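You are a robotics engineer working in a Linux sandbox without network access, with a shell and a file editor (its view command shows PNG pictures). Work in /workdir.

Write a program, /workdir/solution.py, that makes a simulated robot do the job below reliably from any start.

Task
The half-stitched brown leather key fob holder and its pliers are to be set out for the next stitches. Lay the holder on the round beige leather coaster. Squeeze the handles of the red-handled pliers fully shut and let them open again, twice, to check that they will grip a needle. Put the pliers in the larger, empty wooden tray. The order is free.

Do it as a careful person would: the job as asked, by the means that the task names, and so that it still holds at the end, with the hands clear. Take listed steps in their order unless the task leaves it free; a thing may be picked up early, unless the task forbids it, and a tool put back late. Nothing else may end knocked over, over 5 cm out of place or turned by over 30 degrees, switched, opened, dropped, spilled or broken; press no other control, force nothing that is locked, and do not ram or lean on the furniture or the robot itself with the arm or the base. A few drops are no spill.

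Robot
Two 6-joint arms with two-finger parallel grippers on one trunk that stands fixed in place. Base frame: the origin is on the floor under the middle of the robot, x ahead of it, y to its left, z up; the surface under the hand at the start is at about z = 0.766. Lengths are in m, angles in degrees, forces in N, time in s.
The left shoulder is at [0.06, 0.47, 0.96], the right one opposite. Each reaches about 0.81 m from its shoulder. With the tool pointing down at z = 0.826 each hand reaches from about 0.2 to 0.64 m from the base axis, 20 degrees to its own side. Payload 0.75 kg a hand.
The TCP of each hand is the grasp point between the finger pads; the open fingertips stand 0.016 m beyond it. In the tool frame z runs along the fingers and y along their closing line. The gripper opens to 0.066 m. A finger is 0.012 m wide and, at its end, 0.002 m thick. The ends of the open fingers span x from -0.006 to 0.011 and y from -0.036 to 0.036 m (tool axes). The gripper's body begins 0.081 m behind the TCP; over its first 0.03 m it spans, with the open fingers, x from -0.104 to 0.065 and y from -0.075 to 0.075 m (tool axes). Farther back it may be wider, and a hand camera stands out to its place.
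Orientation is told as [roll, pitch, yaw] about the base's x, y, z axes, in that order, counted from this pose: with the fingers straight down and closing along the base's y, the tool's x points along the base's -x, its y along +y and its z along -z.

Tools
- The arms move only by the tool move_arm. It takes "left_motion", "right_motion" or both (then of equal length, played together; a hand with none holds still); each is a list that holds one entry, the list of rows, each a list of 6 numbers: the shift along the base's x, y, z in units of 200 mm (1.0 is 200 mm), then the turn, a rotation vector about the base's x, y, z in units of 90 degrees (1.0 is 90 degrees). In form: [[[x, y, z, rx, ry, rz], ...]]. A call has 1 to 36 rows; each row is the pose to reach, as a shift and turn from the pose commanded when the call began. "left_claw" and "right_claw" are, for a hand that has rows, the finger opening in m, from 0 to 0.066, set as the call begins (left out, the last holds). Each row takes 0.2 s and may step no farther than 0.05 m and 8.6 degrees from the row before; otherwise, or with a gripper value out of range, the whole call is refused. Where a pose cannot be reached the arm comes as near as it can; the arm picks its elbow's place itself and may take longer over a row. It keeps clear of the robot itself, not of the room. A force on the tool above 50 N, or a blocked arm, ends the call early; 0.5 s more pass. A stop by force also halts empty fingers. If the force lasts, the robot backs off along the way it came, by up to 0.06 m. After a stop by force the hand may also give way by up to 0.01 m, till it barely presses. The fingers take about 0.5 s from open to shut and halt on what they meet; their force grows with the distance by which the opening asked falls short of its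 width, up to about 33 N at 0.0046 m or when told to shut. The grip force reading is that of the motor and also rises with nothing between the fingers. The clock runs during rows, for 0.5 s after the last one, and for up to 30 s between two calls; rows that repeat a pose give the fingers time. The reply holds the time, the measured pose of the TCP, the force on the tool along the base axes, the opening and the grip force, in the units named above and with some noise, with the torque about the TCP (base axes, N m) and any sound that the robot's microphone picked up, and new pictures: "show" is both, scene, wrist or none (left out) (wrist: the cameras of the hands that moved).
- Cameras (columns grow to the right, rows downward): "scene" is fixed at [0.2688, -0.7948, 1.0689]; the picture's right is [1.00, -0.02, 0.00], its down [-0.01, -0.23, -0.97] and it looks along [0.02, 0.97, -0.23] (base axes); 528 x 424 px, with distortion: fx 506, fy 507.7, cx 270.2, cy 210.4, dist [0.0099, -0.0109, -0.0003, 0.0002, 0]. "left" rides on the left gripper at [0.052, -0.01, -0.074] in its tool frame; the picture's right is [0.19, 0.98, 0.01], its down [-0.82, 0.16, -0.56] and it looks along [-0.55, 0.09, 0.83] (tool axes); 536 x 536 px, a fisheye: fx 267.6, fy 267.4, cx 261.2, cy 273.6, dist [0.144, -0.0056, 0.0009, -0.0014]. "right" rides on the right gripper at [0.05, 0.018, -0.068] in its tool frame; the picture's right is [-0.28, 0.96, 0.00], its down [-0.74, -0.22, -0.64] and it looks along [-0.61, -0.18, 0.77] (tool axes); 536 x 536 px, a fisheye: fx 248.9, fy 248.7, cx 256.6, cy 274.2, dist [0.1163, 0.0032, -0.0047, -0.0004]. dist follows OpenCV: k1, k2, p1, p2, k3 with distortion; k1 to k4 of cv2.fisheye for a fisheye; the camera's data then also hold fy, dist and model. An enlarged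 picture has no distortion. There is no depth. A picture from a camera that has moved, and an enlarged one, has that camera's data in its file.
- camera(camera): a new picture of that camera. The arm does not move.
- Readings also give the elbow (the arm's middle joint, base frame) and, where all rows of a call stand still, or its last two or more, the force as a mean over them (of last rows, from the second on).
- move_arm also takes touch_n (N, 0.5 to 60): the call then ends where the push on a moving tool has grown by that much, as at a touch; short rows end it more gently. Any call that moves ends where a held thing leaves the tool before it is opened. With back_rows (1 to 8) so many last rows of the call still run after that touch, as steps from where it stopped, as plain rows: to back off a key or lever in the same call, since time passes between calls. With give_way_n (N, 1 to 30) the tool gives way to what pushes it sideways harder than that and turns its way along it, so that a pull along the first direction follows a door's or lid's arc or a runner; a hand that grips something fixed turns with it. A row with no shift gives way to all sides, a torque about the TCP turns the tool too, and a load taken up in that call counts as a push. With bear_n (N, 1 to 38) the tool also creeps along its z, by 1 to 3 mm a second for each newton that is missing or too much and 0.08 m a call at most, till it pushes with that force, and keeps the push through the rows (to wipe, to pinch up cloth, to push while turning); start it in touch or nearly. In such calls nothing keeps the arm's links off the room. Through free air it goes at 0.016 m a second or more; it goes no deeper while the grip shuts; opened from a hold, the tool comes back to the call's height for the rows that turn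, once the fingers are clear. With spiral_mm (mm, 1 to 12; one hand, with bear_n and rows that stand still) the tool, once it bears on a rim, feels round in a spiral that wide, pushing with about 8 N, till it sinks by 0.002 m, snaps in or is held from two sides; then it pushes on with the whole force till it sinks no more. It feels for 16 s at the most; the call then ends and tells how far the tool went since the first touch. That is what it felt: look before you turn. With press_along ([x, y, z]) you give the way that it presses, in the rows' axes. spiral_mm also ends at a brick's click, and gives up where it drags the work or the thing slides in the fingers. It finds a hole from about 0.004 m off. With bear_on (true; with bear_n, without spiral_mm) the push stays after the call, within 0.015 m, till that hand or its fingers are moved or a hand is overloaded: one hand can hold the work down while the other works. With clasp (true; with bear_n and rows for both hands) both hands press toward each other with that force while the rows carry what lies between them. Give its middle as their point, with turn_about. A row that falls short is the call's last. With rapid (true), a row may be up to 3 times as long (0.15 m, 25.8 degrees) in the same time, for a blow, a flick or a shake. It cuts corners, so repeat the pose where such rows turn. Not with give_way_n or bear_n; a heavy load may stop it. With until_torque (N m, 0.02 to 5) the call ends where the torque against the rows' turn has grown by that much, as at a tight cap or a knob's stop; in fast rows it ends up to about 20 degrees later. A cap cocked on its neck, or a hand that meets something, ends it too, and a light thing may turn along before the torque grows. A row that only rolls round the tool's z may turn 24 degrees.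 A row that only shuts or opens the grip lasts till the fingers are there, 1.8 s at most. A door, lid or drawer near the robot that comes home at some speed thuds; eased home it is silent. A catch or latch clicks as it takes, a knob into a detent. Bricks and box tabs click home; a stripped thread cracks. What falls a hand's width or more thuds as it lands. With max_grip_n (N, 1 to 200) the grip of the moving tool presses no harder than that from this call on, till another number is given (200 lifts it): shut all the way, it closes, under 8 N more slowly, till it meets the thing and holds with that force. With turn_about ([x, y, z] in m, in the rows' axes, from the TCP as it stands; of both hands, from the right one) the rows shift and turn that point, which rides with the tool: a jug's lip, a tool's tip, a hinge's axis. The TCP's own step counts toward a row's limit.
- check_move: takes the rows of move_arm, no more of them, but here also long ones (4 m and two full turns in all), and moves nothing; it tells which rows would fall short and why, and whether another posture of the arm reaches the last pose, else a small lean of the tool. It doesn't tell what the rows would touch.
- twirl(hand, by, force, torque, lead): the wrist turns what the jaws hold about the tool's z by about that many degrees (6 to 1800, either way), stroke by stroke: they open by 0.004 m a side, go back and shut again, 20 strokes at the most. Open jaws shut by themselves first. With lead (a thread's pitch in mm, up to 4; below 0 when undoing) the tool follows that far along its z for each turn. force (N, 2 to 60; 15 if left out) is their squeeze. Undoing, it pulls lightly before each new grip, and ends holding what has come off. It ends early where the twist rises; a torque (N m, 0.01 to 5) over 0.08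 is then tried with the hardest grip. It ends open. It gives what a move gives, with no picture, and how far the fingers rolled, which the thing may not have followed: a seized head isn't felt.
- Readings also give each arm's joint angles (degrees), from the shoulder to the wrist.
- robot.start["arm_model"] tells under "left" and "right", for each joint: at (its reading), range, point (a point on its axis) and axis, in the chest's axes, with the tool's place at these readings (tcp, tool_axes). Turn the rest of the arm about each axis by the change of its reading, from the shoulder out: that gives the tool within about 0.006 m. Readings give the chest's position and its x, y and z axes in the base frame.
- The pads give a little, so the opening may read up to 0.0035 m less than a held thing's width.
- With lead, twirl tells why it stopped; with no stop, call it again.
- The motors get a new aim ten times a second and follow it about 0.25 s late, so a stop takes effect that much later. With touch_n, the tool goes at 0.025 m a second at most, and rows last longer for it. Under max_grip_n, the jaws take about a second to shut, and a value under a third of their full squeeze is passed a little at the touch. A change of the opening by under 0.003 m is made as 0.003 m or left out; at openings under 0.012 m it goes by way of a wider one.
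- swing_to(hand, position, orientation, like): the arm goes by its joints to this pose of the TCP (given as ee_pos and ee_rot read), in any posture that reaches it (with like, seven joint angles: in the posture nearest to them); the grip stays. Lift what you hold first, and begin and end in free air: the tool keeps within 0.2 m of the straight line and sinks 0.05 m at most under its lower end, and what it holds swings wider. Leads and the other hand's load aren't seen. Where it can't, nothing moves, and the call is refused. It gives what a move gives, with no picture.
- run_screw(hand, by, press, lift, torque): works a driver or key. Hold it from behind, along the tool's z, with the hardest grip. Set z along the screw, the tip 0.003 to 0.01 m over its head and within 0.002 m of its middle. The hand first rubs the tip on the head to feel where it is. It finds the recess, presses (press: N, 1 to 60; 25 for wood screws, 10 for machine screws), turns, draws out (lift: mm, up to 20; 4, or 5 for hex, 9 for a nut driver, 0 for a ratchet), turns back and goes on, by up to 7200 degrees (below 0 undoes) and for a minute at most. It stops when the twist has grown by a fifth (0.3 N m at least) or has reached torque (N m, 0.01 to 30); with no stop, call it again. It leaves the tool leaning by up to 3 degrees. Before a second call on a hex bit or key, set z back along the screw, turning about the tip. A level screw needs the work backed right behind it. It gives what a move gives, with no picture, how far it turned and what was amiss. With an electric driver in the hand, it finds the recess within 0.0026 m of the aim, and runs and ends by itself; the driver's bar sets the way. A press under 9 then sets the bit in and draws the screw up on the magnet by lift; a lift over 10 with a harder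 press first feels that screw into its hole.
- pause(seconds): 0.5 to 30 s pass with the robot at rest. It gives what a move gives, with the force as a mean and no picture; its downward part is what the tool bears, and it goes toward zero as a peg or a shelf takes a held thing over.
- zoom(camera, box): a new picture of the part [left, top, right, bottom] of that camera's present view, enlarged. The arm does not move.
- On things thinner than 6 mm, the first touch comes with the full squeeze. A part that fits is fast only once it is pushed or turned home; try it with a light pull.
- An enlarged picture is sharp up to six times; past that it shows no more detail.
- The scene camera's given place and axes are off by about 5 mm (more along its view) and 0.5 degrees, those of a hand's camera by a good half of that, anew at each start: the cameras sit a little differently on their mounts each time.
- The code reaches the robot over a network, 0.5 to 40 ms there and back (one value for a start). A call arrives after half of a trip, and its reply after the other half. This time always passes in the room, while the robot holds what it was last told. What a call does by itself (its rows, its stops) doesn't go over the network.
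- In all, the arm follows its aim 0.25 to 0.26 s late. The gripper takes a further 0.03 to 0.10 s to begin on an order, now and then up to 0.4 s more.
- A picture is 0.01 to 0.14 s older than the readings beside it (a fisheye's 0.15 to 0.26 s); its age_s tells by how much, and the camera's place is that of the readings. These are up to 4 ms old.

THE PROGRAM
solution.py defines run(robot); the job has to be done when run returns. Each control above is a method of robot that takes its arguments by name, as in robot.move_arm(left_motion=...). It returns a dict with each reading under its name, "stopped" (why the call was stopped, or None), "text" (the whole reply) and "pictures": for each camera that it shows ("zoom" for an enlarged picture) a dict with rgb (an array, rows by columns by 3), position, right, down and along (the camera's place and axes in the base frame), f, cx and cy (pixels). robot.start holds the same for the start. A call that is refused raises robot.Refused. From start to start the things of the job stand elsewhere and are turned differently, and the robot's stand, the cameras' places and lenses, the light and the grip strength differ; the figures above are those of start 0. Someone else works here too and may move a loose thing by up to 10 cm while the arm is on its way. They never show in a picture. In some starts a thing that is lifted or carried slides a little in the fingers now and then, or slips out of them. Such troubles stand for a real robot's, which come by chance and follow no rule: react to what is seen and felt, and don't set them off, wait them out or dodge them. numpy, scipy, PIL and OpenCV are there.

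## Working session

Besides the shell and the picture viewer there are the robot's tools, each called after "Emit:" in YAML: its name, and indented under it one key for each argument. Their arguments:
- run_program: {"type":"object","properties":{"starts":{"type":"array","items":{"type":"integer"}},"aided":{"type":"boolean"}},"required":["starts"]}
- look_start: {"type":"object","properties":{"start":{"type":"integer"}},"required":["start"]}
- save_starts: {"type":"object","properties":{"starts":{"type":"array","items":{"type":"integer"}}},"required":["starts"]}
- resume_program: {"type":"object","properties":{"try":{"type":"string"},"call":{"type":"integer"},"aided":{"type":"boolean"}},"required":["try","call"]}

Start 0 reads:
time: 0.0
left_ee_pos: [0.373, 0.1885, 0.9688]
left_ee_rot: [0.5, 0.5, -0.1]
left_contact_force: [-0.6, 0.4, 0.0]
left_wrist_torque: [0.01, -0.02, 0.01]
left_opening: 0.0659
left_grip_force: 0.2
left_joint angles: [42.0, 14.2, 0.0, 88.9, 0.0, 77.6, 41.9]
left_elbow: [0.1582, 0.3818, 1.2359]
right_ee_pos: [0.3375, -0.1061, 1.0042]
right_ee_rot: [-0.7, 0.5, 0.1]
right_contact_force: [-0.7, 0.3, -0.7]
right_wrist_torque: [0.04, 0.02, 0.0]
right_opening: 0.0659
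right_grip_force: 0.1
right_joint angles: [52.7, 20.6, 0.0, 72.5, 0.0, 87.8, 52.6]
right_elbow: [0.1579, -0.3421, 1.2202]
chest position: [-0.0001, 0.0, 0.9599]
chest axes: [[1.0, 0.0, 0.0], [0.0, 1.0, 0.0], [0.0, 0.0, 1.0]]
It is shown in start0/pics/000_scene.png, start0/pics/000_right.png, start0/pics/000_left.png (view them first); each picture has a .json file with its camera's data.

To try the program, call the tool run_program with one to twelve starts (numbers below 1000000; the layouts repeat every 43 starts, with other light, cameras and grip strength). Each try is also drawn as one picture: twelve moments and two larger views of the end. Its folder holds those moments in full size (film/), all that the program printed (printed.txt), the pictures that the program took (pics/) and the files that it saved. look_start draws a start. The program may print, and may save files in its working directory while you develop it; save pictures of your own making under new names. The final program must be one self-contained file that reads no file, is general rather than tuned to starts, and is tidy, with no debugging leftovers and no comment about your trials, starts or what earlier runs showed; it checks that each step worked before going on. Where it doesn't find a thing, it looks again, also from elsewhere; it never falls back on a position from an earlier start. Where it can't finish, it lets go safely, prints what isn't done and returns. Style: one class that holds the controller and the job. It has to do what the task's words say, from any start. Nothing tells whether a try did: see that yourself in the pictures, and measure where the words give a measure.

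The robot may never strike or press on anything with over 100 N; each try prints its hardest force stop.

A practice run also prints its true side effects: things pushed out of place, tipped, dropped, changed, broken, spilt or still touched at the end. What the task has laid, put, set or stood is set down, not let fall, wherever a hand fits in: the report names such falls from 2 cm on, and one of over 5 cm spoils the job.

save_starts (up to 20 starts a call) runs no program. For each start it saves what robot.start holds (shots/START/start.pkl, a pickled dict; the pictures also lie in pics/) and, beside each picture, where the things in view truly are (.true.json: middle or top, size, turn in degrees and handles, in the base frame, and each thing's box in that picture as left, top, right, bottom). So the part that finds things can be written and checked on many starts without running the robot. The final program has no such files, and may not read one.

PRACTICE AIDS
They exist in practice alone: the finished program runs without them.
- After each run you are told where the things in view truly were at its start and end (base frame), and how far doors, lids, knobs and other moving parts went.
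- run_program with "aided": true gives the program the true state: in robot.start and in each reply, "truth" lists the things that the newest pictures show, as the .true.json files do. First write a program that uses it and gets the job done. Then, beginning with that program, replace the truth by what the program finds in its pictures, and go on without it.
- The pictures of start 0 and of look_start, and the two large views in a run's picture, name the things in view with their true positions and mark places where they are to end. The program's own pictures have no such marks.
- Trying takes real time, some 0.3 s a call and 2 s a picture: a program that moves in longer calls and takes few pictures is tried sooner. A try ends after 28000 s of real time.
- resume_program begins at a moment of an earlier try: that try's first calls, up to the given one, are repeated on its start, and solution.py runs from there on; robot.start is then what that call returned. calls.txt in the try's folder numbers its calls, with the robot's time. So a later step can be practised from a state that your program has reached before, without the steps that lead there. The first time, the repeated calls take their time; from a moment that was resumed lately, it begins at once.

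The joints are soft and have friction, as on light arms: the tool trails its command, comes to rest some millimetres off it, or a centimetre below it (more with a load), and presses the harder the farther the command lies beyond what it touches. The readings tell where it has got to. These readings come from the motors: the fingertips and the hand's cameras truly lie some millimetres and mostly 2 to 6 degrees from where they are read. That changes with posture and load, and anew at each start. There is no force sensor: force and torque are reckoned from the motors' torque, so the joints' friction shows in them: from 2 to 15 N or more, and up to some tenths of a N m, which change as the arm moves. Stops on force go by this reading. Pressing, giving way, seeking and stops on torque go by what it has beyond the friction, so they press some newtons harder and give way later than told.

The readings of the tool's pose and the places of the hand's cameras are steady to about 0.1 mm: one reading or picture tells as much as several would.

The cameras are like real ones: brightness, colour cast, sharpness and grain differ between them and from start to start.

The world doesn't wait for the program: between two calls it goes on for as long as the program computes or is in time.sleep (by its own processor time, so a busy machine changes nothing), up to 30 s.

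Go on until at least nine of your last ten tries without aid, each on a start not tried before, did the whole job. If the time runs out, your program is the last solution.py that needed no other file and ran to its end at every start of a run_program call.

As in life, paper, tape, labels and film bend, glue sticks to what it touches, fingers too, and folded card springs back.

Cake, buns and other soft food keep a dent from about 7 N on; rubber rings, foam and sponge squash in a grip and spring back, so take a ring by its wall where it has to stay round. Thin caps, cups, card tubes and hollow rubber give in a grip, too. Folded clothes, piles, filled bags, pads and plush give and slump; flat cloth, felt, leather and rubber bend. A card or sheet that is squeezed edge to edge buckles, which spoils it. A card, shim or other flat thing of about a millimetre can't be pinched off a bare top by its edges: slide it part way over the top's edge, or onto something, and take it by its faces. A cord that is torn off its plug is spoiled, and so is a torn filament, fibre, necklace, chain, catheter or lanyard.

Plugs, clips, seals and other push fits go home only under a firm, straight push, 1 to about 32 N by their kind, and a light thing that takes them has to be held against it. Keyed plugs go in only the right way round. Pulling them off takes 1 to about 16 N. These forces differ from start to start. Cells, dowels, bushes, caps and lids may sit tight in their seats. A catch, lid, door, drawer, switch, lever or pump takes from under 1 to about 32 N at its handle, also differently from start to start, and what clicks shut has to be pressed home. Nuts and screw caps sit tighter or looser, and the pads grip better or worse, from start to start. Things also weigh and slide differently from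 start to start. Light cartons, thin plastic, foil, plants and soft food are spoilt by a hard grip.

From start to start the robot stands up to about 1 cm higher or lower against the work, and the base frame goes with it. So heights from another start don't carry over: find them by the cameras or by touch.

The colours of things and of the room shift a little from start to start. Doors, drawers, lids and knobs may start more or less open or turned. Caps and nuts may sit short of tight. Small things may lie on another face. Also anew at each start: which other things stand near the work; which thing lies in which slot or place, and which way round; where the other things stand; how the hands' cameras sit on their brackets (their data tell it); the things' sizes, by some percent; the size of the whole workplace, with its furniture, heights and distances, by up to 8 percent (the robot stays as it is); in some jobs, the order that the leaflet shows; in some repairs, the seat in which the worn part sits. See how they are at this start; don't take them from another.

```bash
cd /workdir && ls -laR . | head -50 && cat start0/pics/*.json; nproc; free -g; python3 -c "import cv2, numpy, scipy; print(cv2.__version__, numpy.__version__, scipy.__version__)"; python3 --version; pip list 2>/dev/null
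```

```text
.:
total 16
drwxr-xr-x  4 agent agent 4096 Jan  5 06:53 .
drwxr-xr-x 22 root  root  4096 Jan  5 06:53 ..
drwxr-xr-x  2 agent agent 4096 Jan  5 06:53 pics
drwxr-xr-x  3 agent agent 4096 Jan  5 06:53 start0

./pics:
total 8
drwxr-xr-x 2 agent agent 4096 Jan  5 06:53 .
drwxr-xr-x 4 agent agent 4096 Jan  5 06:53 ..

./start0:
total 12
drwxr-xr-x 3 agent agent 4096 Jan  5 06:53 .
drwxr-xr-x 4 agent agent 4096 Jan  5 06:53 ..
drwxr-xr-x 2 agent agent 4096 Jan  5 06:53 pics

./start0/pics:
total 1152
drwxr-xr-x 2 agent agent   4096 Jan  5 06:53 .
drwxr-xr-x 3 agent agent   4096 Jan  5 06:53 ..
-rw-r--r-- 1 agent agent    273 Jan  1  1970 000_left.json
-rw-r--r-- 1 agent agent 433048 Jan  1  1970 000_left.png
-rw-r--r-- 1 agent agent    274 Jan  1  1970 000_right.json
-rw-r--r-- 1 agent agent 351198 Jan  1  1970 000_right.png
-rw-r--r-- 1 agent agent    277 Jan  1  1970 000_scene.json
-rw-r--r-- 1 agent agent 370307 Jan  1  1970 000_scene.png
{"position": [0.3218, 0.178, 1.0428], "right": [-0.1842, 0.9829, -0.0021], "down": [0.8215, 0.1551, 0.5487], "along": [0.5396, 0.0994, -0.836], "f": 267.6, "cx": 261.2, "cy": 273.6, "fy": 267.4, "dist": [0.144, -0.0056, 0.0009, -0.0014], "model": "fisheye", "age_s": 0.232}{"position": [0.2886, -0.087, 1.072], "right": [0.2803, 0.9598, -0.01], "down": [0.7441, -0.2106, 0.6341], "along": [0.6064, -0.1852, -0.7732], "f": 248.9, "cx": 256.6, "cy": 274.2, "fy": 248.7, "dist": [0.1163, 0.0032, -0.0047, -0.0004], "model": "fisheye", "age_s": 0.231}{"position": [0.2688, -0.7948, 1.0689], "right": [0.9998, -0.022, 0.0], "down": [-0.0051, -0.2327, -0.9725], "along": [0.0214, 0.9723, -0.2327], "f": 506.0, "cx": 270.2, "cy": 210.4, "fy": 507.7, "dist": [0.0099, -0.0109, -0.0003, 0.0002, 0], "model": "radial", "age_s": 0.038}2
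               total        used        free      shared  buff/cache   available
Mem:               3           0           3           0           0           3
Swap:              0           0           0
4.12.0 2.3.5 1.16.1
Python 3.13.15
```

View /workdir/start0/pics/000_scene.png

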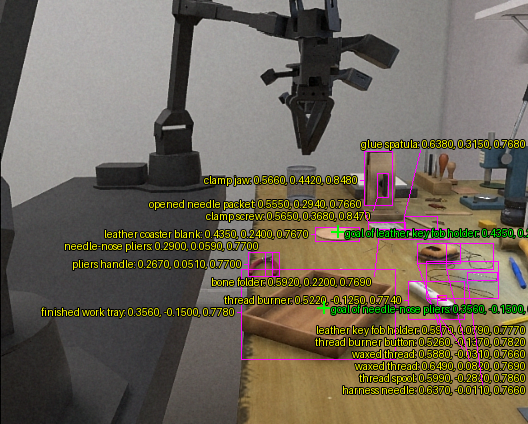

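View /workdir/start0/pics/000_right.png

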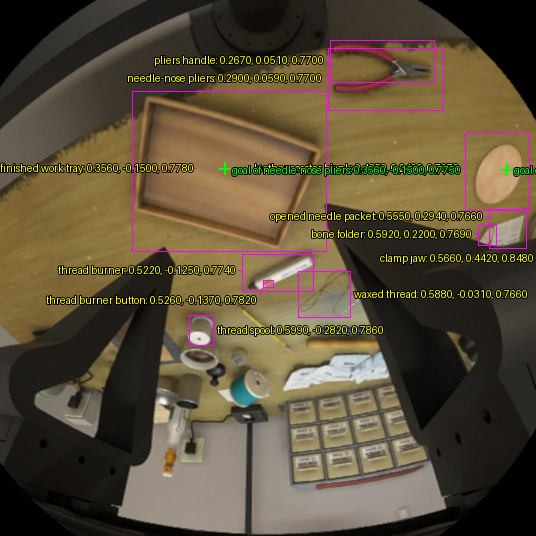

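View /workdir/start0/pics/000_left.png

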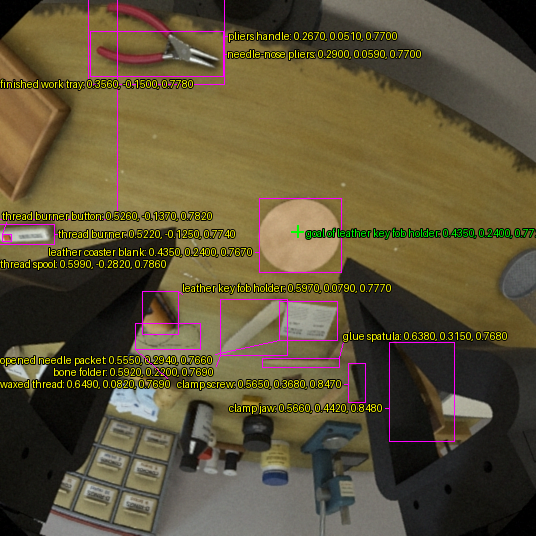

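Emit:
save_starts:
  starts: [0,1,2,3,4,5,6,7,8,9,10,11,12,13,14,15,16,17,18,19]

```text
shots/0: start.pkl, pics/000_scene.true.json, pics/000_right.true.json, pics/000_left.true.json
shots/1: start.pkl, pics/000_scene.true.json, pics/000_right.true.json, pics/000_left.true.json
shots/2: start.pkl, pics/000_scene.true.json, pics/000_right.true.json, pics/000_left.true.json
shots/3: start.pkl, pics/000_scene.true.json, pics/000_right.true.json, pics/000_left.true.json
shots/4: start.pkl, pics/000_scene.true.json, pics/000_right.true.json, pics/000_left.true.json
shots/5: start.pkl, pics/000_scene.true.json, pics/000_right.true.json, pics/000_left.true.json
shots/6: start.pkl, pics/000_scene.true.json, pics/000_right.true.json, pics/000_left.true.json
shots/7: start.pkl, pics/000_scene.true.json, pics/000_right.true.json, pics/000_left.true.json
shots/8: start.pkl, pics/000_scene.true.json, pics/000_right.true.json, pics/000_left.true.json
shots/9: start.pkl, pics/000_scene.true.json, pics/000_right.true.json, pics/000_left.true.json
shots/10: start.pkl, pics/000_scene.true.json, pics/000_right.true.json, pics/000_left.true.json
shots/11: start.pkl, pics/000_scene.true.json, pics/000_right.true.json, pics/000_left.true.json
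shots/12: start.pkl, pics/000_scene.true.json, pics/000_right.true.json, pics/000_left.true.json
shots/13: start.pkl, pics/000_scene.true.json, pics/000_right.true.json, pics/000_left.true.json
shots/14: start.pkl, pics/000_scene.true.json, pics/000_right.true.json, pics/000_left.true.json
shots/15: start.pkl, pics/000_scene.true.json, pics/000_right.true.json, pics/000_left.true.json
shots/16: start.pkl, pics/000_scene.true.json, pics/000_right.true.json, pics/000_left.true.json
shots/17: start.pkl, pics/000_scene.true.json, pics/000_right.true.json, pics/000_left.true.json
shots/18: start.pkl, pics/000_scene.true.json, pics/000_right.true.json, pics/000_left.true.json
shots/19: start.pkl, pics/000_scene.true.json, pics/000_right.true.json, pics/000_left.true.json
```

```bash
cd /workdir && ls -la shots/0 shots/0/pics && cat shots/0/pics/000_scene.true.json; echo; python3 -c "
import pickle
d=pickle.load(open('shots/0/start.pkl','rb'))
for k,v in d.items():
    if k=='pictures':
        for c,p in v.items():
            print(c,{a:(b if a!='rgb' else (b.shape,b.dtype)) for a,b in p.items()})
    else: print(k,':',v)
"
```

```text
shots/0:
total 2360
drwxr-xr-x  3 agent agent    4096 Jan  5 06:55 .
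drwxr-xr-x 22 agent agent    4096 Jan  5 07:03 ..
drwxr-xr-x  2 agent agent    4096 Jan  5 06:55 pics
-rw-r--r--  1 agent agent 2400335 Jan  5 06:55 start.pkl

shots/0/pics:
total 1140
drwxr-xr-x 2 agent agent   4096 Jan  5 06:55 .
drwxr-xr-x 3 agent agent   4096 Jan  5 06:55 ..
-rw-r--r-- 1 agent agent    273 Jan  1  1970 000_left.json
-rw-r--r-- 1 agent agent 429787 Jan  1  1970 000_left.png
-rw-r--r-- 1 agent agent   3183 Jan  1  1970 000_left.true.json
-rw-r--r-- 1 agent agent    274 Jan  1  1970 000_right.json
-rw-r--r-- 1 agent agent 341106 Jan  1  1970 000_right.png
-rw-r--r-- 1 agent agent   3101 Jan  1  1970 000_right.true.json
-rw-r--r-- 1 agent agent    277 Jan  1  1970 000_scene.json
-rw-r--r-- 1 agent agent 358393 Jan  1  1970 000_scene.png
-rw-r--r-- 1 agent agent   3250 Jan  1  1970 000_scene.true.json
{"time_s": 0.0, "things": [{"name": "leather key fob holder", "centre": [0.597, 0.079, 0.777], "size": [0.079, 0.058, 0.023], "yaw": -148.0, "tilt": 0, "foot_top_z": [0.766, 0.788], "box": [417, 243, 460, 263]}, {"name": "leather coaster blank", "centre": [0.435, 0.24, 0.767], "size": [0.092, 0.092, 0.003], "yaw": 91.0, "tilt": 0, "foot_top_z": [0.766, 0.769], "box": [315, 227, 359, 241]}, {"name": "pliers handle", "centre": [0.267, 0.051, 0.77], "handles": [[0.257, 0.034, 0.77]], "moves": "turns", "axis": [0.0, 0.0, -1.0], "pivot": [0.285, 0.085, 0.77], "now": 11.0, "shut_open": [11.0, 0.0], "box": [248, 252, 272, 276]}, {"name": "needle-nose pliers", "centre": [0.29, 0.059, 0.77], "size": [0.117, 0.026, 0.009], "yaw": 88.0, "tilt": 0, "foot_top_z": [0.766, 0.774], "box": [265, 252, 279, 276]}, {"name": "finished work tray", "centre": [0.356, -0.15, 0.778], "size": [0.198, 0.138, 0.025], "yaw": 56.0, "tilt": 0, "foot_top_z": [0.766, 0.79], "box": [241, 269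, 395, 359]}, {"name": "thread burner button", "centre": [0.526, -0.137, 0.782], "handles": [[0.526, -0.137, 0.785]], "moves": "slides", "axis": [0.0, 0.0, -1.0], "now": -0.0, "shut_open": [0.0, 0.002], "box": [437, 295, 446, 300]}, {"name": "thread burner", "centre": [0.522, -0.125, 0.774], "size": [0.124, 0.018, 0.016], "yaw": -74.0, "tilt": 0, "foot_top_z": [0.766, 0.782], "box": [408, 281, 464, 319]}, {"name": "clamp screw", "centre": [0.565, 0.368, 0.847], "handles": [[0.565, 0.363, 0.847]], "moves": "turns", "axis": [0.01, 1.0, 0.0], "pivot": [0.565, 0.384, 0.847], "now": 0.0, "shut_open": [0.0, 720.0], "box": [377, 173, 388, 197]}, {"name": "opened needle packet", "centre": [0.555, 0.294, 0.766], "corners": [[0.59, 0.264, 0.766], [0.582, 0.332, 0.766], [0.519, 0.324, 0.766], [0.528, 0.256, 0.766]], "top_z": 0.767, "own_corners": [[0.519, 0.324, 0.766], [0.528, 0.256, 0.766], [0.59, 0.264, 0.766], [0.582, 0.332, 0.766]], "lies_open": 1.0, "box": [368, 222, 405, 231]}, {"name": "bone folder", "centre": [0.592, 0.22, 0.769], "size": [0.144, 0.022, 0.005], "yaw": -25.0, "tilt": 0, "foot_top_z": [0.765, 0.772], "box": [378, 229, 449, 239]}, {"name": "clamp jaw", "centre": [0.566, 0.442, 0.848], "moves": "slides", "axis": [-0.01, -1.0, 0.0], "now": 0.0, "shut_open": [0.0, 0.008], "box": [364, 151, 392, 205]}, {"name": "waxed thread", "centre": [0.588, -0.031, 0.766], "corners": [[0.656, -0.031, 0.766], [0.606, 0.058, 0.769], [0.547, -0.03, 0.766], [0.614, -0.102, 0.766]], "top_z": 0.769, "box": [426, 261, 498, 298]}, {"name": "waxed thread", "centre": [0.649, 0.082, 0.769], "corners": [[0.671, 0.025, 0.768], [0.644, 0.145, 0.773], [0.614, 0.144, 0.767], [0.636, 0.022, 0.768]], "top_z": 0.779, "box": [446, 243, 493, 269]}, {"name": "glue spatula", "centre": [0.638, 0.315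, 0.768], "size": [0.123, 0.013, 0.005], "yaw": -75.0, "tilt": 0, "foot_top_z": [0.766, 0.771], "box": [404, 216, 437, 230]}, {"name": "thread spool", "centre": [0.599, -0.282, 0.786], "size": [0.038, 0.038, 0.041], "yaw": -64.0, "tilt": 0, "foot_top_z": [0.766, 0.806], "box": [531, 323, 541, 366]}, {"name": "harness needle", "centre": [0.637, -0.011, 0.766], "size": [0.053, 0.001, 0.001], "yaw": 134.0, "tilt": 0, "foot_top_z": [0.766, 0.767], "box": [467, 272, 497, 280]}]}
stopped : None
text : time: 0.0
left_ee_pos: [0.373, 0.1885, 0.9688]
left_ee_rot: [0.5, 0.5, -0.1]
left_contact_force: [-0.6, 0.4, 0.0]
left_wrist_torque: [0.01, -0.02, 0.01]
left_opening: 0.0659
left_grip_force: 0.2
left_joint angles: [42.0, 14.2, 0.0, 88.9, 0.0, 77.6, 41.9]
left_elbow: [0.1582, 0.3818, 1.2359]
right_ee_pos: [0.3375, -0.1061, 1.0042]
right_ee_rot: [-0.7, 0.5, 0.1]
right_contact_force: [-0.7, 0.3, -0.7]
right_wrist_torque: [0.04, 0.02, 0.0]
right_opening: 0.0659
right_grip_force: 0.1
right_joint angles: [52.7, 20.6, 0.0, 72.5, 0.0, 87.8, 52.6]
right_elbow: [0.1579, -0.3421, 1.2202]
chest position: [-0.0001, 0.0, 0.9599]
chest axes: [[1.0, 0.0, 0.0], [0.0, 1.0, 0.0], [0.0, 0.0, 1.0]]
time : 0.0
left_ee_pos : [0.373, 0.1885, 0.9688]
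left_ee_rot : [0.5, 0.5, -0.1]
left_contact_force : [-0.6, 0.4, 0.0]
left_wrist_torque : [0.01, -0.02, 0.01]
left_opening : 0.0659
left_grip_force : 0.2
left_joint angles : [42.0, 14.2, 0.0, 88.9, 0.0, 77.6, 41.9]
left_elbow : [0.1582, 0.3818, 1.2359]
right_ee_pos : [0.3375, -0.1061, 1.0042]
right_ee_rot : [-0.7, 0.5, 0.1]
right_contact_force : [-0.7, 0.3, -0.7]
right_wrist_torque : [0.04, 0.02, 0.0]
right_opening : 0.0659
right_grip_force : 0.1
right_joint angles : [52.7, 20.6, 0.0, 72.5, 0.0, 87.8, 52.6]
right_elbow : [0.1579, -0.3421, 1.2202]
chest position : [-0.0001, 0.0, 0.9599]
chest axes : [[1.0, 0.0, 0.0], [0.0, 1.0, 0.0], [0.0, 0.0, 1.0]]
scene {'position': array([ 0.2688, -0.7948,  1.0689]), 'right': array([ 0.9998, -0.022 ,  0.    ]), 'down': array([-0.0051, -0.2327, -0.9725]), 'along': array([ 0.0214,  0.9723, -0.2327]), 'f': 506.0, 'cx': 270.2, 'cy': 210.4, 'fy': 507.7, 'dist': array([ 0.0099, -0.0109, -0.0003,  0.0002,  0.    ]), 'model': 'radial', 'age_s': 0.038, 'rgb': ((424, 528, 3), dtype('uint8'))}
right {'position': array([ 0.2886, -0.087 ,  1.072 ]), 'right': array([ 0.2803,  0.9598, -0.01  ]), 'down': array([ 0.7441, -0.2106,  0.6341]), 'along': array([ 0.6064, -0.1852, -0.7732]), 'f': 248.9, 'cx': 256.6, 'cy': 274.2, 'fy': 248.7, 'dist': array([ 0.1163,  0.0032, -0.0047, -0.0004]), 'model': 'fisheye', 'age_s': 0.231, 'rgb': ((536, 536, 3), dtype('uint8'))}
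left {'position': array([0.3218, 0.178 , 1.0428]), 'right': array([-0.1842,  0.9829, -0.0021]), 'down': array([0.8215, 0.1551, 0.5487]), 'along': array([ 0.5396,  0.0994, -0.836 ]), 'f': 267.6, 'cx': 261.2, 'cy': 273.6, 'fy': 267.4, 'dist': array([ 0.144 , -0.0056,  0.0009, -0.0014]), 'model': 'fisheye', 'age_s': 0.232, 'rgb': ((536, 536, 3), dtype('uint8'))}
arm_model : {'left': {'at': [41.98, 14.19, 0.0, 88.91, -0.03, 77.61, 41.86], 'range': [[-175.0, 175.0], [-104.0, 70.0], [0.0, 0.0], [2.0, 178.0], [-175.0, 175.0], [-105.0, 126.0], [-175.0, 175.0]], 'point': [[0.06, 0.47, -0.048], [0.06, 0.47, 0.0], [0.06, 0.47, 0.0], [0.1576, 0.3822, 0.2762], [0.3024, 0.2519, 0.2309], [0.3748, 0.1867, 0.2082], [0.3739, 0.1877, 0.1035]], 'axis': [[0.0, 0.0, -1.0], [0.6689, 0.7434, 0.0], [0.0, 0.0, 0.0], [0.6689, 0.7434, 0.0], [-0.724, 0.6515, 0.2267], [0.669, 0.7433, 0.0006], [0.0088, -0.0087, 0.9999]], 'slides': [False, False, False, False, False, False, False], 'tcp': [0.3731, 0.1885, 0.0085], 'tool_axes': [[-1.0, 0.0013, 0.008], [0.0014, 1.0, 0.0087], [-0.008, 0.0087, -0.9999]]}, 'right': {'at': [52.66, 20.56, 0.0, 72.55, 0.02, 87.77, 52.55], 'range': [[-175.0, 175.0], [-104.0, 70.0], [0.0, 0.0], [2.0, 178.0], [-175.0, 175.0], [-105.0, 126.0], [-175.0, 175.0]], 'point': [[0.06, -0.47, -0.0481], [0.06, -0.47, 0.0], [0.06, -0.47, 0.0], [0.1577, -0.3419, 0.26], [0.2788, -0.1831, 0.2491], [0.3394, -0.1037, 0.2437], [0.3384, -0.105, 0.139]], 'axis': [[0.0, 0.0, 1.0], [-0.7951, 0.6065, 0.0], [0.0, 0.0, 0.0], [-0.7951, 0.6065, 0.0], [0.6056, 0.7939, -0.0543], [-0.7951, 0.6065, 0.0004], [-0.0096, -0.012, -0.9999]], 'slides': [False, False, False, False, False, False, False], 'tcp': [0.3375, -0.1061, 0.044], 'tool_axes': [[-1.0, -0.0011, 0.0089], [-0.0012, 0.9999, -0.012], [-0.0089, -0.012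, -0.9999]]}}
```

```bash
cd /workdir && mkdir -p tools view && cat > tools/truth.py <<'EOF'
import json,glob,sys
def things(s):
    out={}
    for c in ('scene','left','right'):
        try: j=json.load(open(f'/workdir/shots/{s}/pics/000_{c}.true.json'))
        except Exception: continue
        for t in j['things']:
            k=t['name']
            if k=='waxed thread': k+=str(t['centre'])
            out.setdefault(k,dict(t,seen=[]))['seen'].append(c)
    return out
if __name__=='__main__':
    import pickle
    for s in sorted(int(p.split('/')[-1]) for p in glob.glob('/workdir/shots/*')):
        T=things(s); d=pickle.load(open(f'/workdir/shots/{s}/start.pkl','rb'))
        print('==',s,d['left_ee_pos'],d['right_ee_pos'],d['pictures']['scene']['position'],d['pictures']['scene']['along'], d['chest position'])
        for k in ('leather key fob holder','leather coaster blank','needle-nose pliers','pliers handle','finished work tray'):
            t=T.get(k)
            if t: print('  ',k,{a:b for a,b in t.items() if a not in('name','box','moves','tilt')})
            else: print('  ',k,'MISSING')
        print('   others',[k for k in T if k not in ('leather key fob holder','leather coaster blank','needle-nose pliers','pliers handle','finished work tray') and not k.startswith('waxed')] if s<2 else '')
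EOF
python3 tools/truth.py | sed "s/'//g; s/foot_top_z/z/; s/seen: //"
python3 -c "
from PIL import Image
ims=[Image.open(f'shots/0/pics/000_{c}.png') for c in ('scene','left','right')]
ims[0].resize((1056,848),Image.LANCZOS).save('view/a.png')
W=Image.new('RGB',(1072*1,536))
W.paste(ims[2],(0,0));W.paste(ims[1],(536,0));W.resize((1608,804),Image.LANCZOS).save('view/b.png')
"
```

```text
== 0 [0.373, 0.1885, 0.9688] [0.3375, -0.1061, 1.0042] [ 0.2688 -0.7948  1.0689] [ 0.0214  0.9723 -0.2327] [-0.0001, 0.0, 0.9599]
   leather key fob holder {centre: [0.597, 0.079, 0.777], size: [0.079, 0.058, 0.023], yaw: -148.0, z: [0.766, 0.788], [scene, left, right]}
   leather coaster blank {centre: [0.435, 0.24, 0.767], size: [0.092, 0.092, 0.003], yaw: 91.0, z: [0.766, 0.769], [scene, left, right]}
   needle-nose pliers {centre: [0.29, 0.059, 0.77], size: [0.117, 0.026, 0.009], yaw: 88.0, z: [0.766, 0.774], [scene, left, right]}
   pliers handle {centre: [0.267, 0.051, 0.77], handles: [[0.257, 0.034, 0.77]], axis: [0.0, 0.0, -1.0], pivot: [0.285, 0.085, 0.77], now: 11.0, shut_open: [11.0, 0.0], [scene, left, right]}
   finished work tray {centre: [0.356, -0.15, 0.778], size: [0.198, 0.138, 0.025], yaw: 56.0, z: [0.766, 0.79], [scene, left, right]}
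   others [thread burner button, thread burner, clamp screw, opened needle packet, bone folder, clamp jaw, glue spatula, thread spool, harness needle]
== 1 [0.3323, 0.2551, 1.0696] [0.3518, -0.0404, 1.0314] [ 1.1216 -0.3665  1.1714] [-0.8018  0.5423 -0.2511] [0.0001, 0.0, 0.96]
   leather key fob holder {centre: [0.724, 0.216, 0.867], size: [0.089, 0.066, 0.025], yaw: -146.0, z: [0.855, 0.88], [scene, left, right]}
   leather coaster blank {centre: [0.496, 0.415, 0.857], size: [0.104, 0.104, 0.004], yaw: -78.0, z: [0.855, 0.859], [scene, left, right]}
   needle-nose pliers {centre: [0.373, 0.2, 0.86], size: [0.132, 0.03, 0.01], yaw: 137.0, z: [0.855, 0.865], [scene, left, right]}
   pliers handle {centre: [0.362, 0.174, 0.86], handles: [[0.369, 0.153, 0.86]], axis: [0.0, 0.0, -1.0], pivot: [0.346, 0.214, 0.86], now: 11.0, shut_open: [11.0, 0.0], [scene, left, right]}
   finished work tray {centre: [0.487, -0.095, 0.869], size: [0.223, 0.156, 0.028], yaw: -66.0, z: [0.855, 0.883], [scene, left, right]}
   others [spare harness needle, thread burner button, thread burner, edge gum bottle, lid, car key fob unlock button, harness needle, saddle tan dye bottle, opened needle packet, bone folder]
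== 2 [0.3616, 0.2109, 1.0299] [0.3376, -0.107, 1.0317] [ 0.7615 -0.7537  1.2165] [-0.4683  0.7759 -0.4226] [-0.0002, 0.0001, 0.96]
   leather key fob holder {centre: [0.635, 0.1, 0.794], size: [0.08, 0.059, 0.023], yaw: -141.0, z: [0.783, 0.806], [scene, left, right]}
   leather coaster blank {centre: [0.362, 0.249, 0.785], size: [0.093, 0.093, 0.003], yaw: -20.0, z: [0.783, 0.786], [scene, left, right]}
   needle-nose pliers {centre: [0.354, 0.124, 0.787], size: [0.118, 0.027, 0.009], yaw: -22.0, z: [0.783, 0.792], [scene, left, right]}
   pliers handle {centre: [0.355, 0.149, 0.788], handles: [[0.342, 0.164, 0.787]], axis: [0.0, 0.0, -1.0], pivot: [0.381, 0.12, 0.787], now: 11.0, shut_open: [11.0, 0.0], [scene, left, right]}
   finished work tray {centre: [0.401, -0.279, 0.795], size: [0.19, 0.133, 0.024], yaw: -40.0, z: [0.783, 0.807], [scene, left, right]}
   others 
== 3 [0.3383, 0.1051, 0.9974] [0.377, -0.1809, 1.0007] [0.5386 0.6259 1.177 ] [-0.2672 -0.8614 -0.4319] [-0.0, -0.0001, 0.96]
   leather key fob holder {centre: [0.571, 0.031, 0.765], size: [0.077, 0.057, 0.022], yaw: -142.0, z: [0.754, 0.776], [scene, left, right]}
   leather coaster blank {centre: [0.413, 0.152, 0.756], size: [0.09, 0.09, 0.003], yaw: -77.0, z: [0.754, 0.758], [scene, left, right]}
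   needle-nose pliers {centre: [0.412, -0.021, 0.758], size: [0.114, 0.026, 0.009], yaw: 35.0, z: [0.754, 0.763], [scene, left, right]}
   pliers handle {centre: [0.393, -0.007, 0.759], handles: [[0.373, -0.009, 0.758]], axis: [0.0, 0.0, -1.0], pivot: [0.429, -0.001, 0.758], now: 11.0, shut_open: [11.0, 0.0], [scene, left, right]}
   finished work tray {centre: [0.363, -0.259, 0.766], size: [0.185, 0.129, 0.023], yaw: 81.0, z: [0.754, 0.777], [scene, left, right]}
   others 
== 4 [0.3509, 0.0487, 1.0187] [0.3952, -0.2337, 0.9758] [ 0.8838 -0.6684  1.1354] [-0.6658  0.6516 -0.3635] [-0.0002, 0.0001, 0.9599]
   leather key fob holder {centre: [0.586, -0.061, 0.756], size: [0.077, 0.057, 0.022], yaw: -151.0, z: [0.745, 0.767], [scene, left, right]}
   leather coaster blank {centre: [0.415, 0.128, 0.747], size: [0.09, 0.09, 0.003], yaw: 65.0, z: [0.745, 0.749], [scene, left, right]}
   needle-nose pliers {centre: [0.318, -0.004, 0.75], size: [0.115, 0.026, 0.009], yaw: 170.0, z: [0.745, 0.754], [scene, left, right]}
   pliers handle {centre: [0.322, -0.028, 0.75], handles: [[0.337, -0.04, 0.75]], axis: [0.0, 0.0, -1.0], pivot: [0.292, -0.006, 0.75], now: 11.0, shut_open: [11.0, 0.0], [scene, left, right]}
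   finished work tray {centre: [0.346, -0.352, 0.758], size: [0.197, 0.138, 0.025], yaw: 176.0, z: [0.745, 0.77], [scene, left, right]}
   others 
== 5 [0.2889, 0.2057, 1.1131] [0.3509, -0.0476, 1.0245] [0.5853 0.8592 1.2346] [-0.1934 -0.913  -0.3592] [0.0002, -0.0, 0.9599]
   leather key fob holder {centre: [0.672, 0.19, 0.862], size: [0.088, 0.065, 0.025], yaw: -140.0, z: [0.849, 0.874], [scene, left, right]}
   leather coaster blank {centre: [0.45, 0.364, 0.851], size: [0.103, 0.103, 0.004], yaw: -156.0, z: [0.849, 0.853], [scene, left, right]}
   needle-nose pliers {centre: [0.363, 0.113, 0.854], size: [0.131, 0.029, 0.01], yaw: -26.0, z: [0.849, 0.859], [scene, left, right]}
   pliers handle {centre: [0.366, 0.141, 0.854], handles: [[0.353, 0.158, 0.854]], axis: [0.0, 0.0, -1.0], pivot: [0.393, 0.107, 0.854], now: 11.0, shut_open: [11.0, 0.0], [scene, left, right]}
   finished work tray {centre: [0.427, -0.15, 0.862], size: [0.212, 0.148, 0.027], yaw: 136.0, z: [0.849, 0.876], [scene, left, right]}
   others 
== 6 [0.3341, 0.1175, 1.0195] [0.3201, -0.1518, 1.0197] [ 0.6282 -0.7321  1.3114] [-0.3826  0.806  -0.4516] [-0.0001, -0.0, 0.96]
   leather key fob holder {centre: [0.589, 0.015, 0.855], size: [0.086, 0.064, 0.025], yaw: -148.0, z: [0.842, 0.867], [scene, left, right]}
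   leather coaster blank {centre: [0.413, 0.21, 0.844], size: [0.101, 0.101, 0.004], yaw: -139.0, z: [0.842, 0.846], [scene, left, right]}
   needle-nose pliers {centre: [0.344, 0.008, 0.847], size: [0.128, 0.029, 0.01], yaw: 162.0, z: [0.842, 0.852], [scene, left, right]}
   pliers handle {centre: [0.344, -0.019, 0.848], handles: [[0.359, -0.034, 0.847]], axis: [0.0, 0.0, -1.0], pivot: [0.314, 0.01, 0.847], now: 11.0, shut_open: [11.0, 0.0], [scene, left, right]}
   finished work tray {centre: [0.307, -0.23, 0.856], size: [0.212, 0.148, 0.026], yaw: 173.0, z: [0.842, 0.869], [scene, left, right]}
   others 
== 7 [0.3859, 0.1604, 0.9767] [0.3305, -0.1268, 1.0421] [ 0.9017 -0.4733  1.0565] [-0.7779  0.5762 -0.2509] [-0.0001, -0.0001, 0.9599]
   leather key fob holder {centre: [0.512, 0.017, 0.757], size: [0.077, 0.057, 0.022], yaw: -141.0, z: [0.746, 0.768], [scene, left, right]}
   leather coaster blank {centre: [0.286, 0.127, 0.747], size: [0.09, 0.09, 0.003], yaw: 77.0, z: [0.746, 0.749], [scene, left, right]}
   needle-nose pliers {centre: [0.214, -0.023, 0.75], size: [0.114, 0.026, 0.009], yaw: -92.0, z: [0.746, 0.754], [scene, left, right]}
   pliers handle {centre: [0.238, -0.016, 0.75], handles: [[0.247, 0.001, 0.75]], axis: [0.0, 0.0, -1.0], pivot: [0.22, -0.048, 0.75], now: 11.0, shut_open: [11.0, 0.0], [scene, left, right]}
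   finished work tray {centre: [0.355, -0.173, 0.757], size: [0.188, 0.132, 0.024], yaw: -81.0, z: [0.746, 0.769], [scene, left, right]}
   others 
== 8 [0.3242, 0.1444, 1.0187] [0.3332, -0.1196, 1.0184] [0.9395 0.5537 1.2952] [-0.6875 -0.6058 -0.4003] [-0.0001, 0.0, 0.9601]
   leather key fob holder {centre: [0.63, 0.094, 0.856], size: [0.087, 0.064, 0.025], yaw: -144.0, z: [0.844, 0.869], [scene, left, right]}
   leather coaster blank {centre: [0.388, 0.256, 0.846], size: [0.101, 0.101, 0.004], yaw: -138.0, z: [0.844, 0.848], [scene, left, right]}
   needle-nose pliers {centre: [0.391, -0.047, 0.849], size: [0.128, 0.029, 0.01], yaw: -19.0, z: [0.844, 0.854], [scene, left, right]}
   pliers handle {centre: [0.391, -0.02, 0.849], handles: [[0.377, -0.004, 0.849]], axis: [0.0, 0.0, -1.0], pivot: [0.421, -0.05, 0.849], now: 11.0, shut_open: [11.0, 0.0], [scene, left, right]}
   finished work tray {centre: [0.415, -0.222, 0.856], size: [0.196, 0.137, 0.025], yaw: -175.0, z: [0.844, 0.868], [scene, left, right]}
   others 
== 9 [0.3329, 0.1202, 0.9967] [0.3504, -0.2287, 1.0307] [ 0.8612 -0.6941  1.0418] [-0.6544  0.7259 -0.2117] [0.0, 0.0001, 0.9599]
   leather key fob holder {centre: [0.553, -0.042, 0.76], size: [0.077, 0.057, 0.022], yaw: -150.0, z: [0.749, 0.771], [scene, left, right]}
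   leather coaster blank {centre: [0.264, 0.073, 0.751], size: [0.09, 0.09, 0.003], yaw: -166.0, z: [0.749, 0.753], [scene, left, right]}
   needle-nose pliers {centre: [0.394, 0.071, 0.754], size: [0.114, 0.026, 0.009], yaw: -175.0, z: [0.749, 0.758], [scene, left, right]}
   pliers handle {centre: [0.404, 0.049, 0.754], handles: [[0.421, 0.042, 0.754]], axis: [0.0, 0.0, -1.0], pivot: [0.369, 0.063, 0.754], now: 11.0, shut_open: [11.0, 0.0], [scene, left, right]}
   finished work tray {centre: [0.361, -0.264, 0.761], size: [0.193, 0.135, 0.024], yaw: -89.0, z: [0.749, 0.773], [scene, left, right]}
   others 
== 10 [0.2847, 0.0572, 1.064] [0.3117, -0.2793, 1.1669] [ 0.6741 -0.9651  1.1823] [-0.3032  0.919  -0.2519] [0.0001, -0.0001, 0.9601]
   leather key fob holder {centre: [0.646, -0.112, 0.879], size: [0.088, 0.065, 0.025], yaw: -146.0, z: [0.866, 0.891], [scene, left, right]}
   leather coaster blank {centre: [0.405, 0.064, 0.868], size: [0.103, 0.103, 0.004], yaw: 31.0, z: [0.866, 0.87], [scene, left, right]}
   needle-nose pliers {centre: [0.358, -0.116, 0.871], size: [0.131, 0.029, 0.01], yaw: -91.0, z: [0.866, 0.876], [scene, left, right]}
   pliers handle {centre: [0.384, -0.107, 0.871], handles: [[0.395, -0.088, 0.871]], axis: [0.0, 0.0, -1.0], pivot: [0.365, -0.145, 0.871], now: 11.0, shut_open: [11.0, 0.0], [scene, left, right]}
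   finished work tray {centre: [0.423, -0.384, 0.878], size: [0.199, 0.139, 0.025], yaw: -87.0, z: [0.866, 0.891], [scene, left, right]}
   others 
== 11 [0.3493, 0.0552, 1.0004] [0.4507, -0.2904, 0.9814] [ 0.4067 -0.9469  1.0461] [-0.1616  0.9723 -0.1688] [-0.0001, -0.0001, 0.9599]
   leather key fob holder {centre: [0.527, -0.12, 0.766], size: [0.077, 0.057, 0.022], yaw: -153.0, z: [0.755, 0.777], [scene, left, right]}
   leather coaster blank {centre: [0.301, 0.081, 0.757], size: [0.09, 0.09, 0.003], yaw: -103.0, z: [0.755, 0.758], [scene, left, right]}
   needle-nose pliers {centre: [0.37, -0.012, 0.759], size: [0.114, 0.026, 0.009], yaw: -138.0, z: [0.754, 0.765], [scene, left, right]}
   pliers handle {centre: [0.391, -0.024, 0.76], handles: [[0.41, -0.019, 0.76]], axis: [0.01, 0.01, -1.0], pivot: [0.356, -0.034, 0.759], now: 11.0, shut_open: [11.0, 0.0], [scene, left, right]}
   finished work tray {centre: [0.256, -0.305, 0.766], size: [0.181, 0.127, 0.023], yaw: -85.0, z: [0.755, 0.778], [scene, left, right]}
   others 
== 12 [0.3746, 0.6538, 1.0462] [0.3549, -0.2212, 1.0491] [-0.409  -0.4466  1.3738] [ 0.7845  0.4592 -0.4168] [0.0, -0.0001, 0.96]
   leather key fob holder {centre: [0.584, -0.064, 0.858], size: [0.087, 0.064, 0.025], yaw: -148.0, z: [0.846, 0.87], [scene, left, right]}
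   leather coaster blank {centre: [0.419, 0.07, 0.847], size: [0.101, 0.101, 0.004], yaw: -99.0, z: [0.846, 0.849], [scene, left, right]}
   needle-nose pliers {centre: [0.275, -0.113, 0.85], size: [0.129, 0.029, 0.01], yaw: -20.0, z: [0.846, 0.855], [scene, left, right]}
   pliers handle {centre: [0.275, -0.085, 0.851], handles: [[0.26, -0.069, 0.85]], axis: [0.0, 0.0, -1.0], pivot: [0.304, -0.116, 0.85], now: 11.0, shut_open: [11.0, 0.0], [scene, left, right]}
   finished work tray {centre: [0.354, -0.294, 0.859], size: [0.221, 0.155, 0.028], yaw: -91.0, z: [0.846, 0.873], [scene, left, right]}
   others 
== 13 [0.3414, 0.0935, 1.0233] [0.3917, -0.2701, 1.0153] [ 0.7478 -0.8843  1.1246] [-0.4647  0.8149 -0.3465] [0.0, -0.0001, 0.96]
   leather key fob holder {centre: [0.584, -0.02, 0.751], size: [0.077, 0.057, 0.022], yaw: -144.0, z: [0.74, 0.762], [scene, left, right]}
   leather coaster blank {centre: [0.363, 0.111, 0.742], size: [0.09, 0.09, 0.003], yaw: -126.0, z: [0.74, 0.744], [scene, left, right]}
   needle-nose pliers {centre: [0.395, -0.076, 0.745], size: [0.114, 0.026, 0.009], yaw: -148.0, z: [0.74, 0.749], [scene, left, right]}
   pliers handle {centre: [0.414, -0.091, 0.745], handles: [[0.433, -0.09, 0.745]], axis: [0.0, 0.0, -1.0], pivot: [0.377, -0.095, 0.745], now: 11.0, shut_open: [11.0, 0.0], [scene, left, right]}
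   finished work tray {centre: [0.343, -0.385, 0.752], size: [0.183, 0.128, 0.023], yaw: -150.0, z: [0.74, 0.763], [scene, left, right]}
   others 
== 14 [0.3241, 0.1424, 1.0131] [0.3319, -0.124, 0.9882] [ 0.4582 -0.7843  1.2323] [-0.1462  0.8756 -0.4604] [0.0001, -0.0001, 0.9603]
   leather key fob holder {centre: [0.592, 0.073, 0.768], size: [0.078, 0.058, 0.022], yaw: -140.0, z: [0.757, 0.779], [scene, left, right]}
   leather coaster blank {centre: [0.421, 0.145, 0.758], size: [0.091, 0.091, 0.003], yaw: 124.0, z: [0.757, 0.76], [scene, left, right]}
   needle-nose pliers {centre: [0.3, 0.042, 0.761], size: [0.116, 0.026, 0.009], yaw: -53.0, z: [0.757, 0.765], [scene, left, right]}
   pliers handle {centre: [0.313, 0.062, 0.761], handles: [[0.31, 0.082, 0.761]], axis: [0.0, 0.0, -1.0], pivot: [0.32, 0.025, 0.761], now: 11.0, shut_open: [11.0, 0.0], [scene, left, right]}
   finished work tray {centre: [0.399, -0.237, 0.769], size: [0.198, 0.139, 0.025], yaw: 2.0, z: [0.757, 0.781], [scene, left, right]}
   others 
== 15 [0.3907, 0.2754, 1.0623] [0.3521, -0.0331, 1.0307] [0.2165 0.7971 1.2472] [ 0.1327 -0.9161 -0.3783] [-0.0001, 0.0001, 0.9599]
   leather key fob holder {centre: [0.625, 0.082, 0.869], size: [0.088, 0.065, 0.025], yaw: -145.0, z: [0.856, 0.881], [scene, left, right]}
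   leather coaster blank {centre: [0.309, 0.268, 0.858], size: [0.102, 0.102, 0.004], yaw: 21.0, z: [0.856, 0.86], [scene, left, right]}
   needle-nose pliers {centre: [0.383, 0.158, 0.861], size: [0.13, 0.029, 0.01], yaw: 42.0, z: [0.856, 0.866], [scene, left, right]}
   pliers handle {centre: [0.359, 0.171, 0.861], handles: [[0.338, 0.166, 0.861]], axis: [0.0, 0.0, -1.0], pivot: [0.4, 0.182, 0.861], now: 11.0, shut_open: [11.0, 0.0], [scene, left, right]}
   finished work tray {centre: [0.33, -0.249, 0.869], size: [0.204, 0.142, 0.025], yaw: 131.0, z: [0.856, 0.882], [scene, left, right]}
   others 
== 16 [0.3751, 0.1834, 0.9456] [0.3951, -0.1346, 0.9448] [ 0.5859 -0.6618  1.1233] [-0.3755  0.851  -0.3671] [-0.0, 0.0001, 0.96]
   leather key fob holder {centre: [0.537, 0.067, 0.758], size: [0.076, 0.056, 0.022], yaw: -142.0, z: [0.747, 0.769], [scene, left, right]}
   leather coaster blank {centre: [0.326, 0.22, 0.749], size: [0.089, 0.089, 0.003], yaw: 152.0, z: [0.747, 0.75], [scene, left, right]}
   needle-nose pliers {centre: [0.31, 0.004, 0.751], size: [0.113, 0.025, 0.008], yaw: 16.0, z: [0.747, 0.755], [scene, left, right]}
   pliers handle {centre: [0.296, 0.023, 0.751], handles: [[0.278, 0.027, 0.751]], axis: [0.0, 0.0, -1.0], pivot: [0.332, 0.017, 0.751], now: 11.0, shut_open: [11.0, 0.0], [scene, left, right]}
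   finished work tray {centre: [0.351, -0.154, 0.759], size: [0.187, 0.131, 0.023], yaw: 175.0, z: [0.747, 0.77], [scene, left, right]}
   others 
== 17 [0.2845, 0.0563, 1.0474] [0.3792, -0.2483, 1.0115] [0.7073 0.6046 1.1863] [-0.524  -0.7708 -0.3622] [-0.0, -0.0, 0.9599]
   leather key fob holder {centre: [0.548, -0.057, 0.77], size: [0.078, 0.058, 0.022], yaw: -146.0, z: [0.759, 0.781], [scene, left, right]}
   leather coaster blank {centre: [0.302, 0.118, 0.761], size: [0.091, 0.091, 0.003], yaw: -173.0, z: [0.759, 0.762], [scene, left, right]}
   needle-nose pliers {centre: [0.311, -0.065, 0.763], size: [0.116, 0.026, 0.009], yaw: -130.0, z: [0.759, 0.768], [scene, left, right]}
   pliers handle {centre: [0.334, -0.074, 0.764], handles: [[0.352, -0.066, 0.763]], axis: [0.0, 0.0, -1.0], pivot: [0.299, -0.088, 0.763], now: 11.0, shut_open: [11.0, 0.0], [scene, left, right]}
   finished work tray {centre: [0.346, -0.407, 0.77], size: [0.183, 0.128, 0.023], yaw: -161.0, z: [0.759, 0.782], [scene, left, right]}
   others 
== 18 [0.2776, 0.0841, 1.0871] [0.3641, -0.2052, 1.0052] [0.4101 0.6689 1.2241] [-0.1489 -0.9023 -0.4045] [-0.0, -0.0002, 0.9599]
   leather key fob holder {centre: [0.566, -0.058, 0.8], size: [0.08, 0.059, 0.023], yaw: -148.0, z: [0.789, 0.812], [scene, left, right]}
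   leather coaster blank {centre: [0.343, 0.128, 0.791], size: [0.094, 0.094, 0.004], yaw: -173.0, z: [0.789, 0.792], [scene, left, right]}
   needle-nose pliers {centre: [0.341, -0.053, 0.793], size: [0.119, 0.027, 0.009], yaw: -167.0, z: [0.789, 0.798], [scene, left, right]}
   pliers handle {centre: [0.355, -0.075, 0.794], handles: [[0.375, -0.08, 0.793]], axis: [0.0, 0.0, -1.0], pivot: [0.317, -0.066, 0.793], now: 11.0, shut_open: [11.0, 0.0], [scene, left, right]}
   finished work tray {centre: [0.297, -0.253, 0.801], size: [0.189, 0.132, 0.024], yaw: 99.0, z: [0.789, 0.813], [scene, left, right]}
   others 
== 19 [0.4318, 0.2315, 0.9707] [0.2812, -0.0732, 1.0575] [ 1.0277 -0.4062  1.2375] [-0.7797  0.4596 -0.4251] [0.0001, 0.0001, 0.9603]
   leather key fob holder {centre: [0.615, 0.073, 0.783], size: [0.08, 0.059, 0.023], yaw: -142.0, z: [0.772, 0.795], [scene, left, right]}
   leather coaster blank {centre: [0.347, 0.217, 0.774], size: [0.093, 0.093, 0.003], yaw: -65.0, z: [0.772, 0.775], [scene, left, right]}
   needle-nose pliers {centre: [0.411, 0.096, 0.776], size: [0.118, 0.027, 0.009], yaw: -4.0, z: [0.772, 0.781], [scene, left, right]}
   pliers handle {centre: [0.404, 0.12, 0.777], handles: [[0.387, 0.131, 0.776]], axis: [0.0, 0.0, -1.0], pivot: [0.438, 0.101, 0.776], now: 11.0, shut_open: [11.0, 0.0], [scene, left, right]}
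   finished work tray {centre: [0.411, -0.188, 0.784], size: [0.199, 0.139, 0.025], yaw: 95.0, z: [0.772, 0.797], [scene, left, right]}
   others 
```

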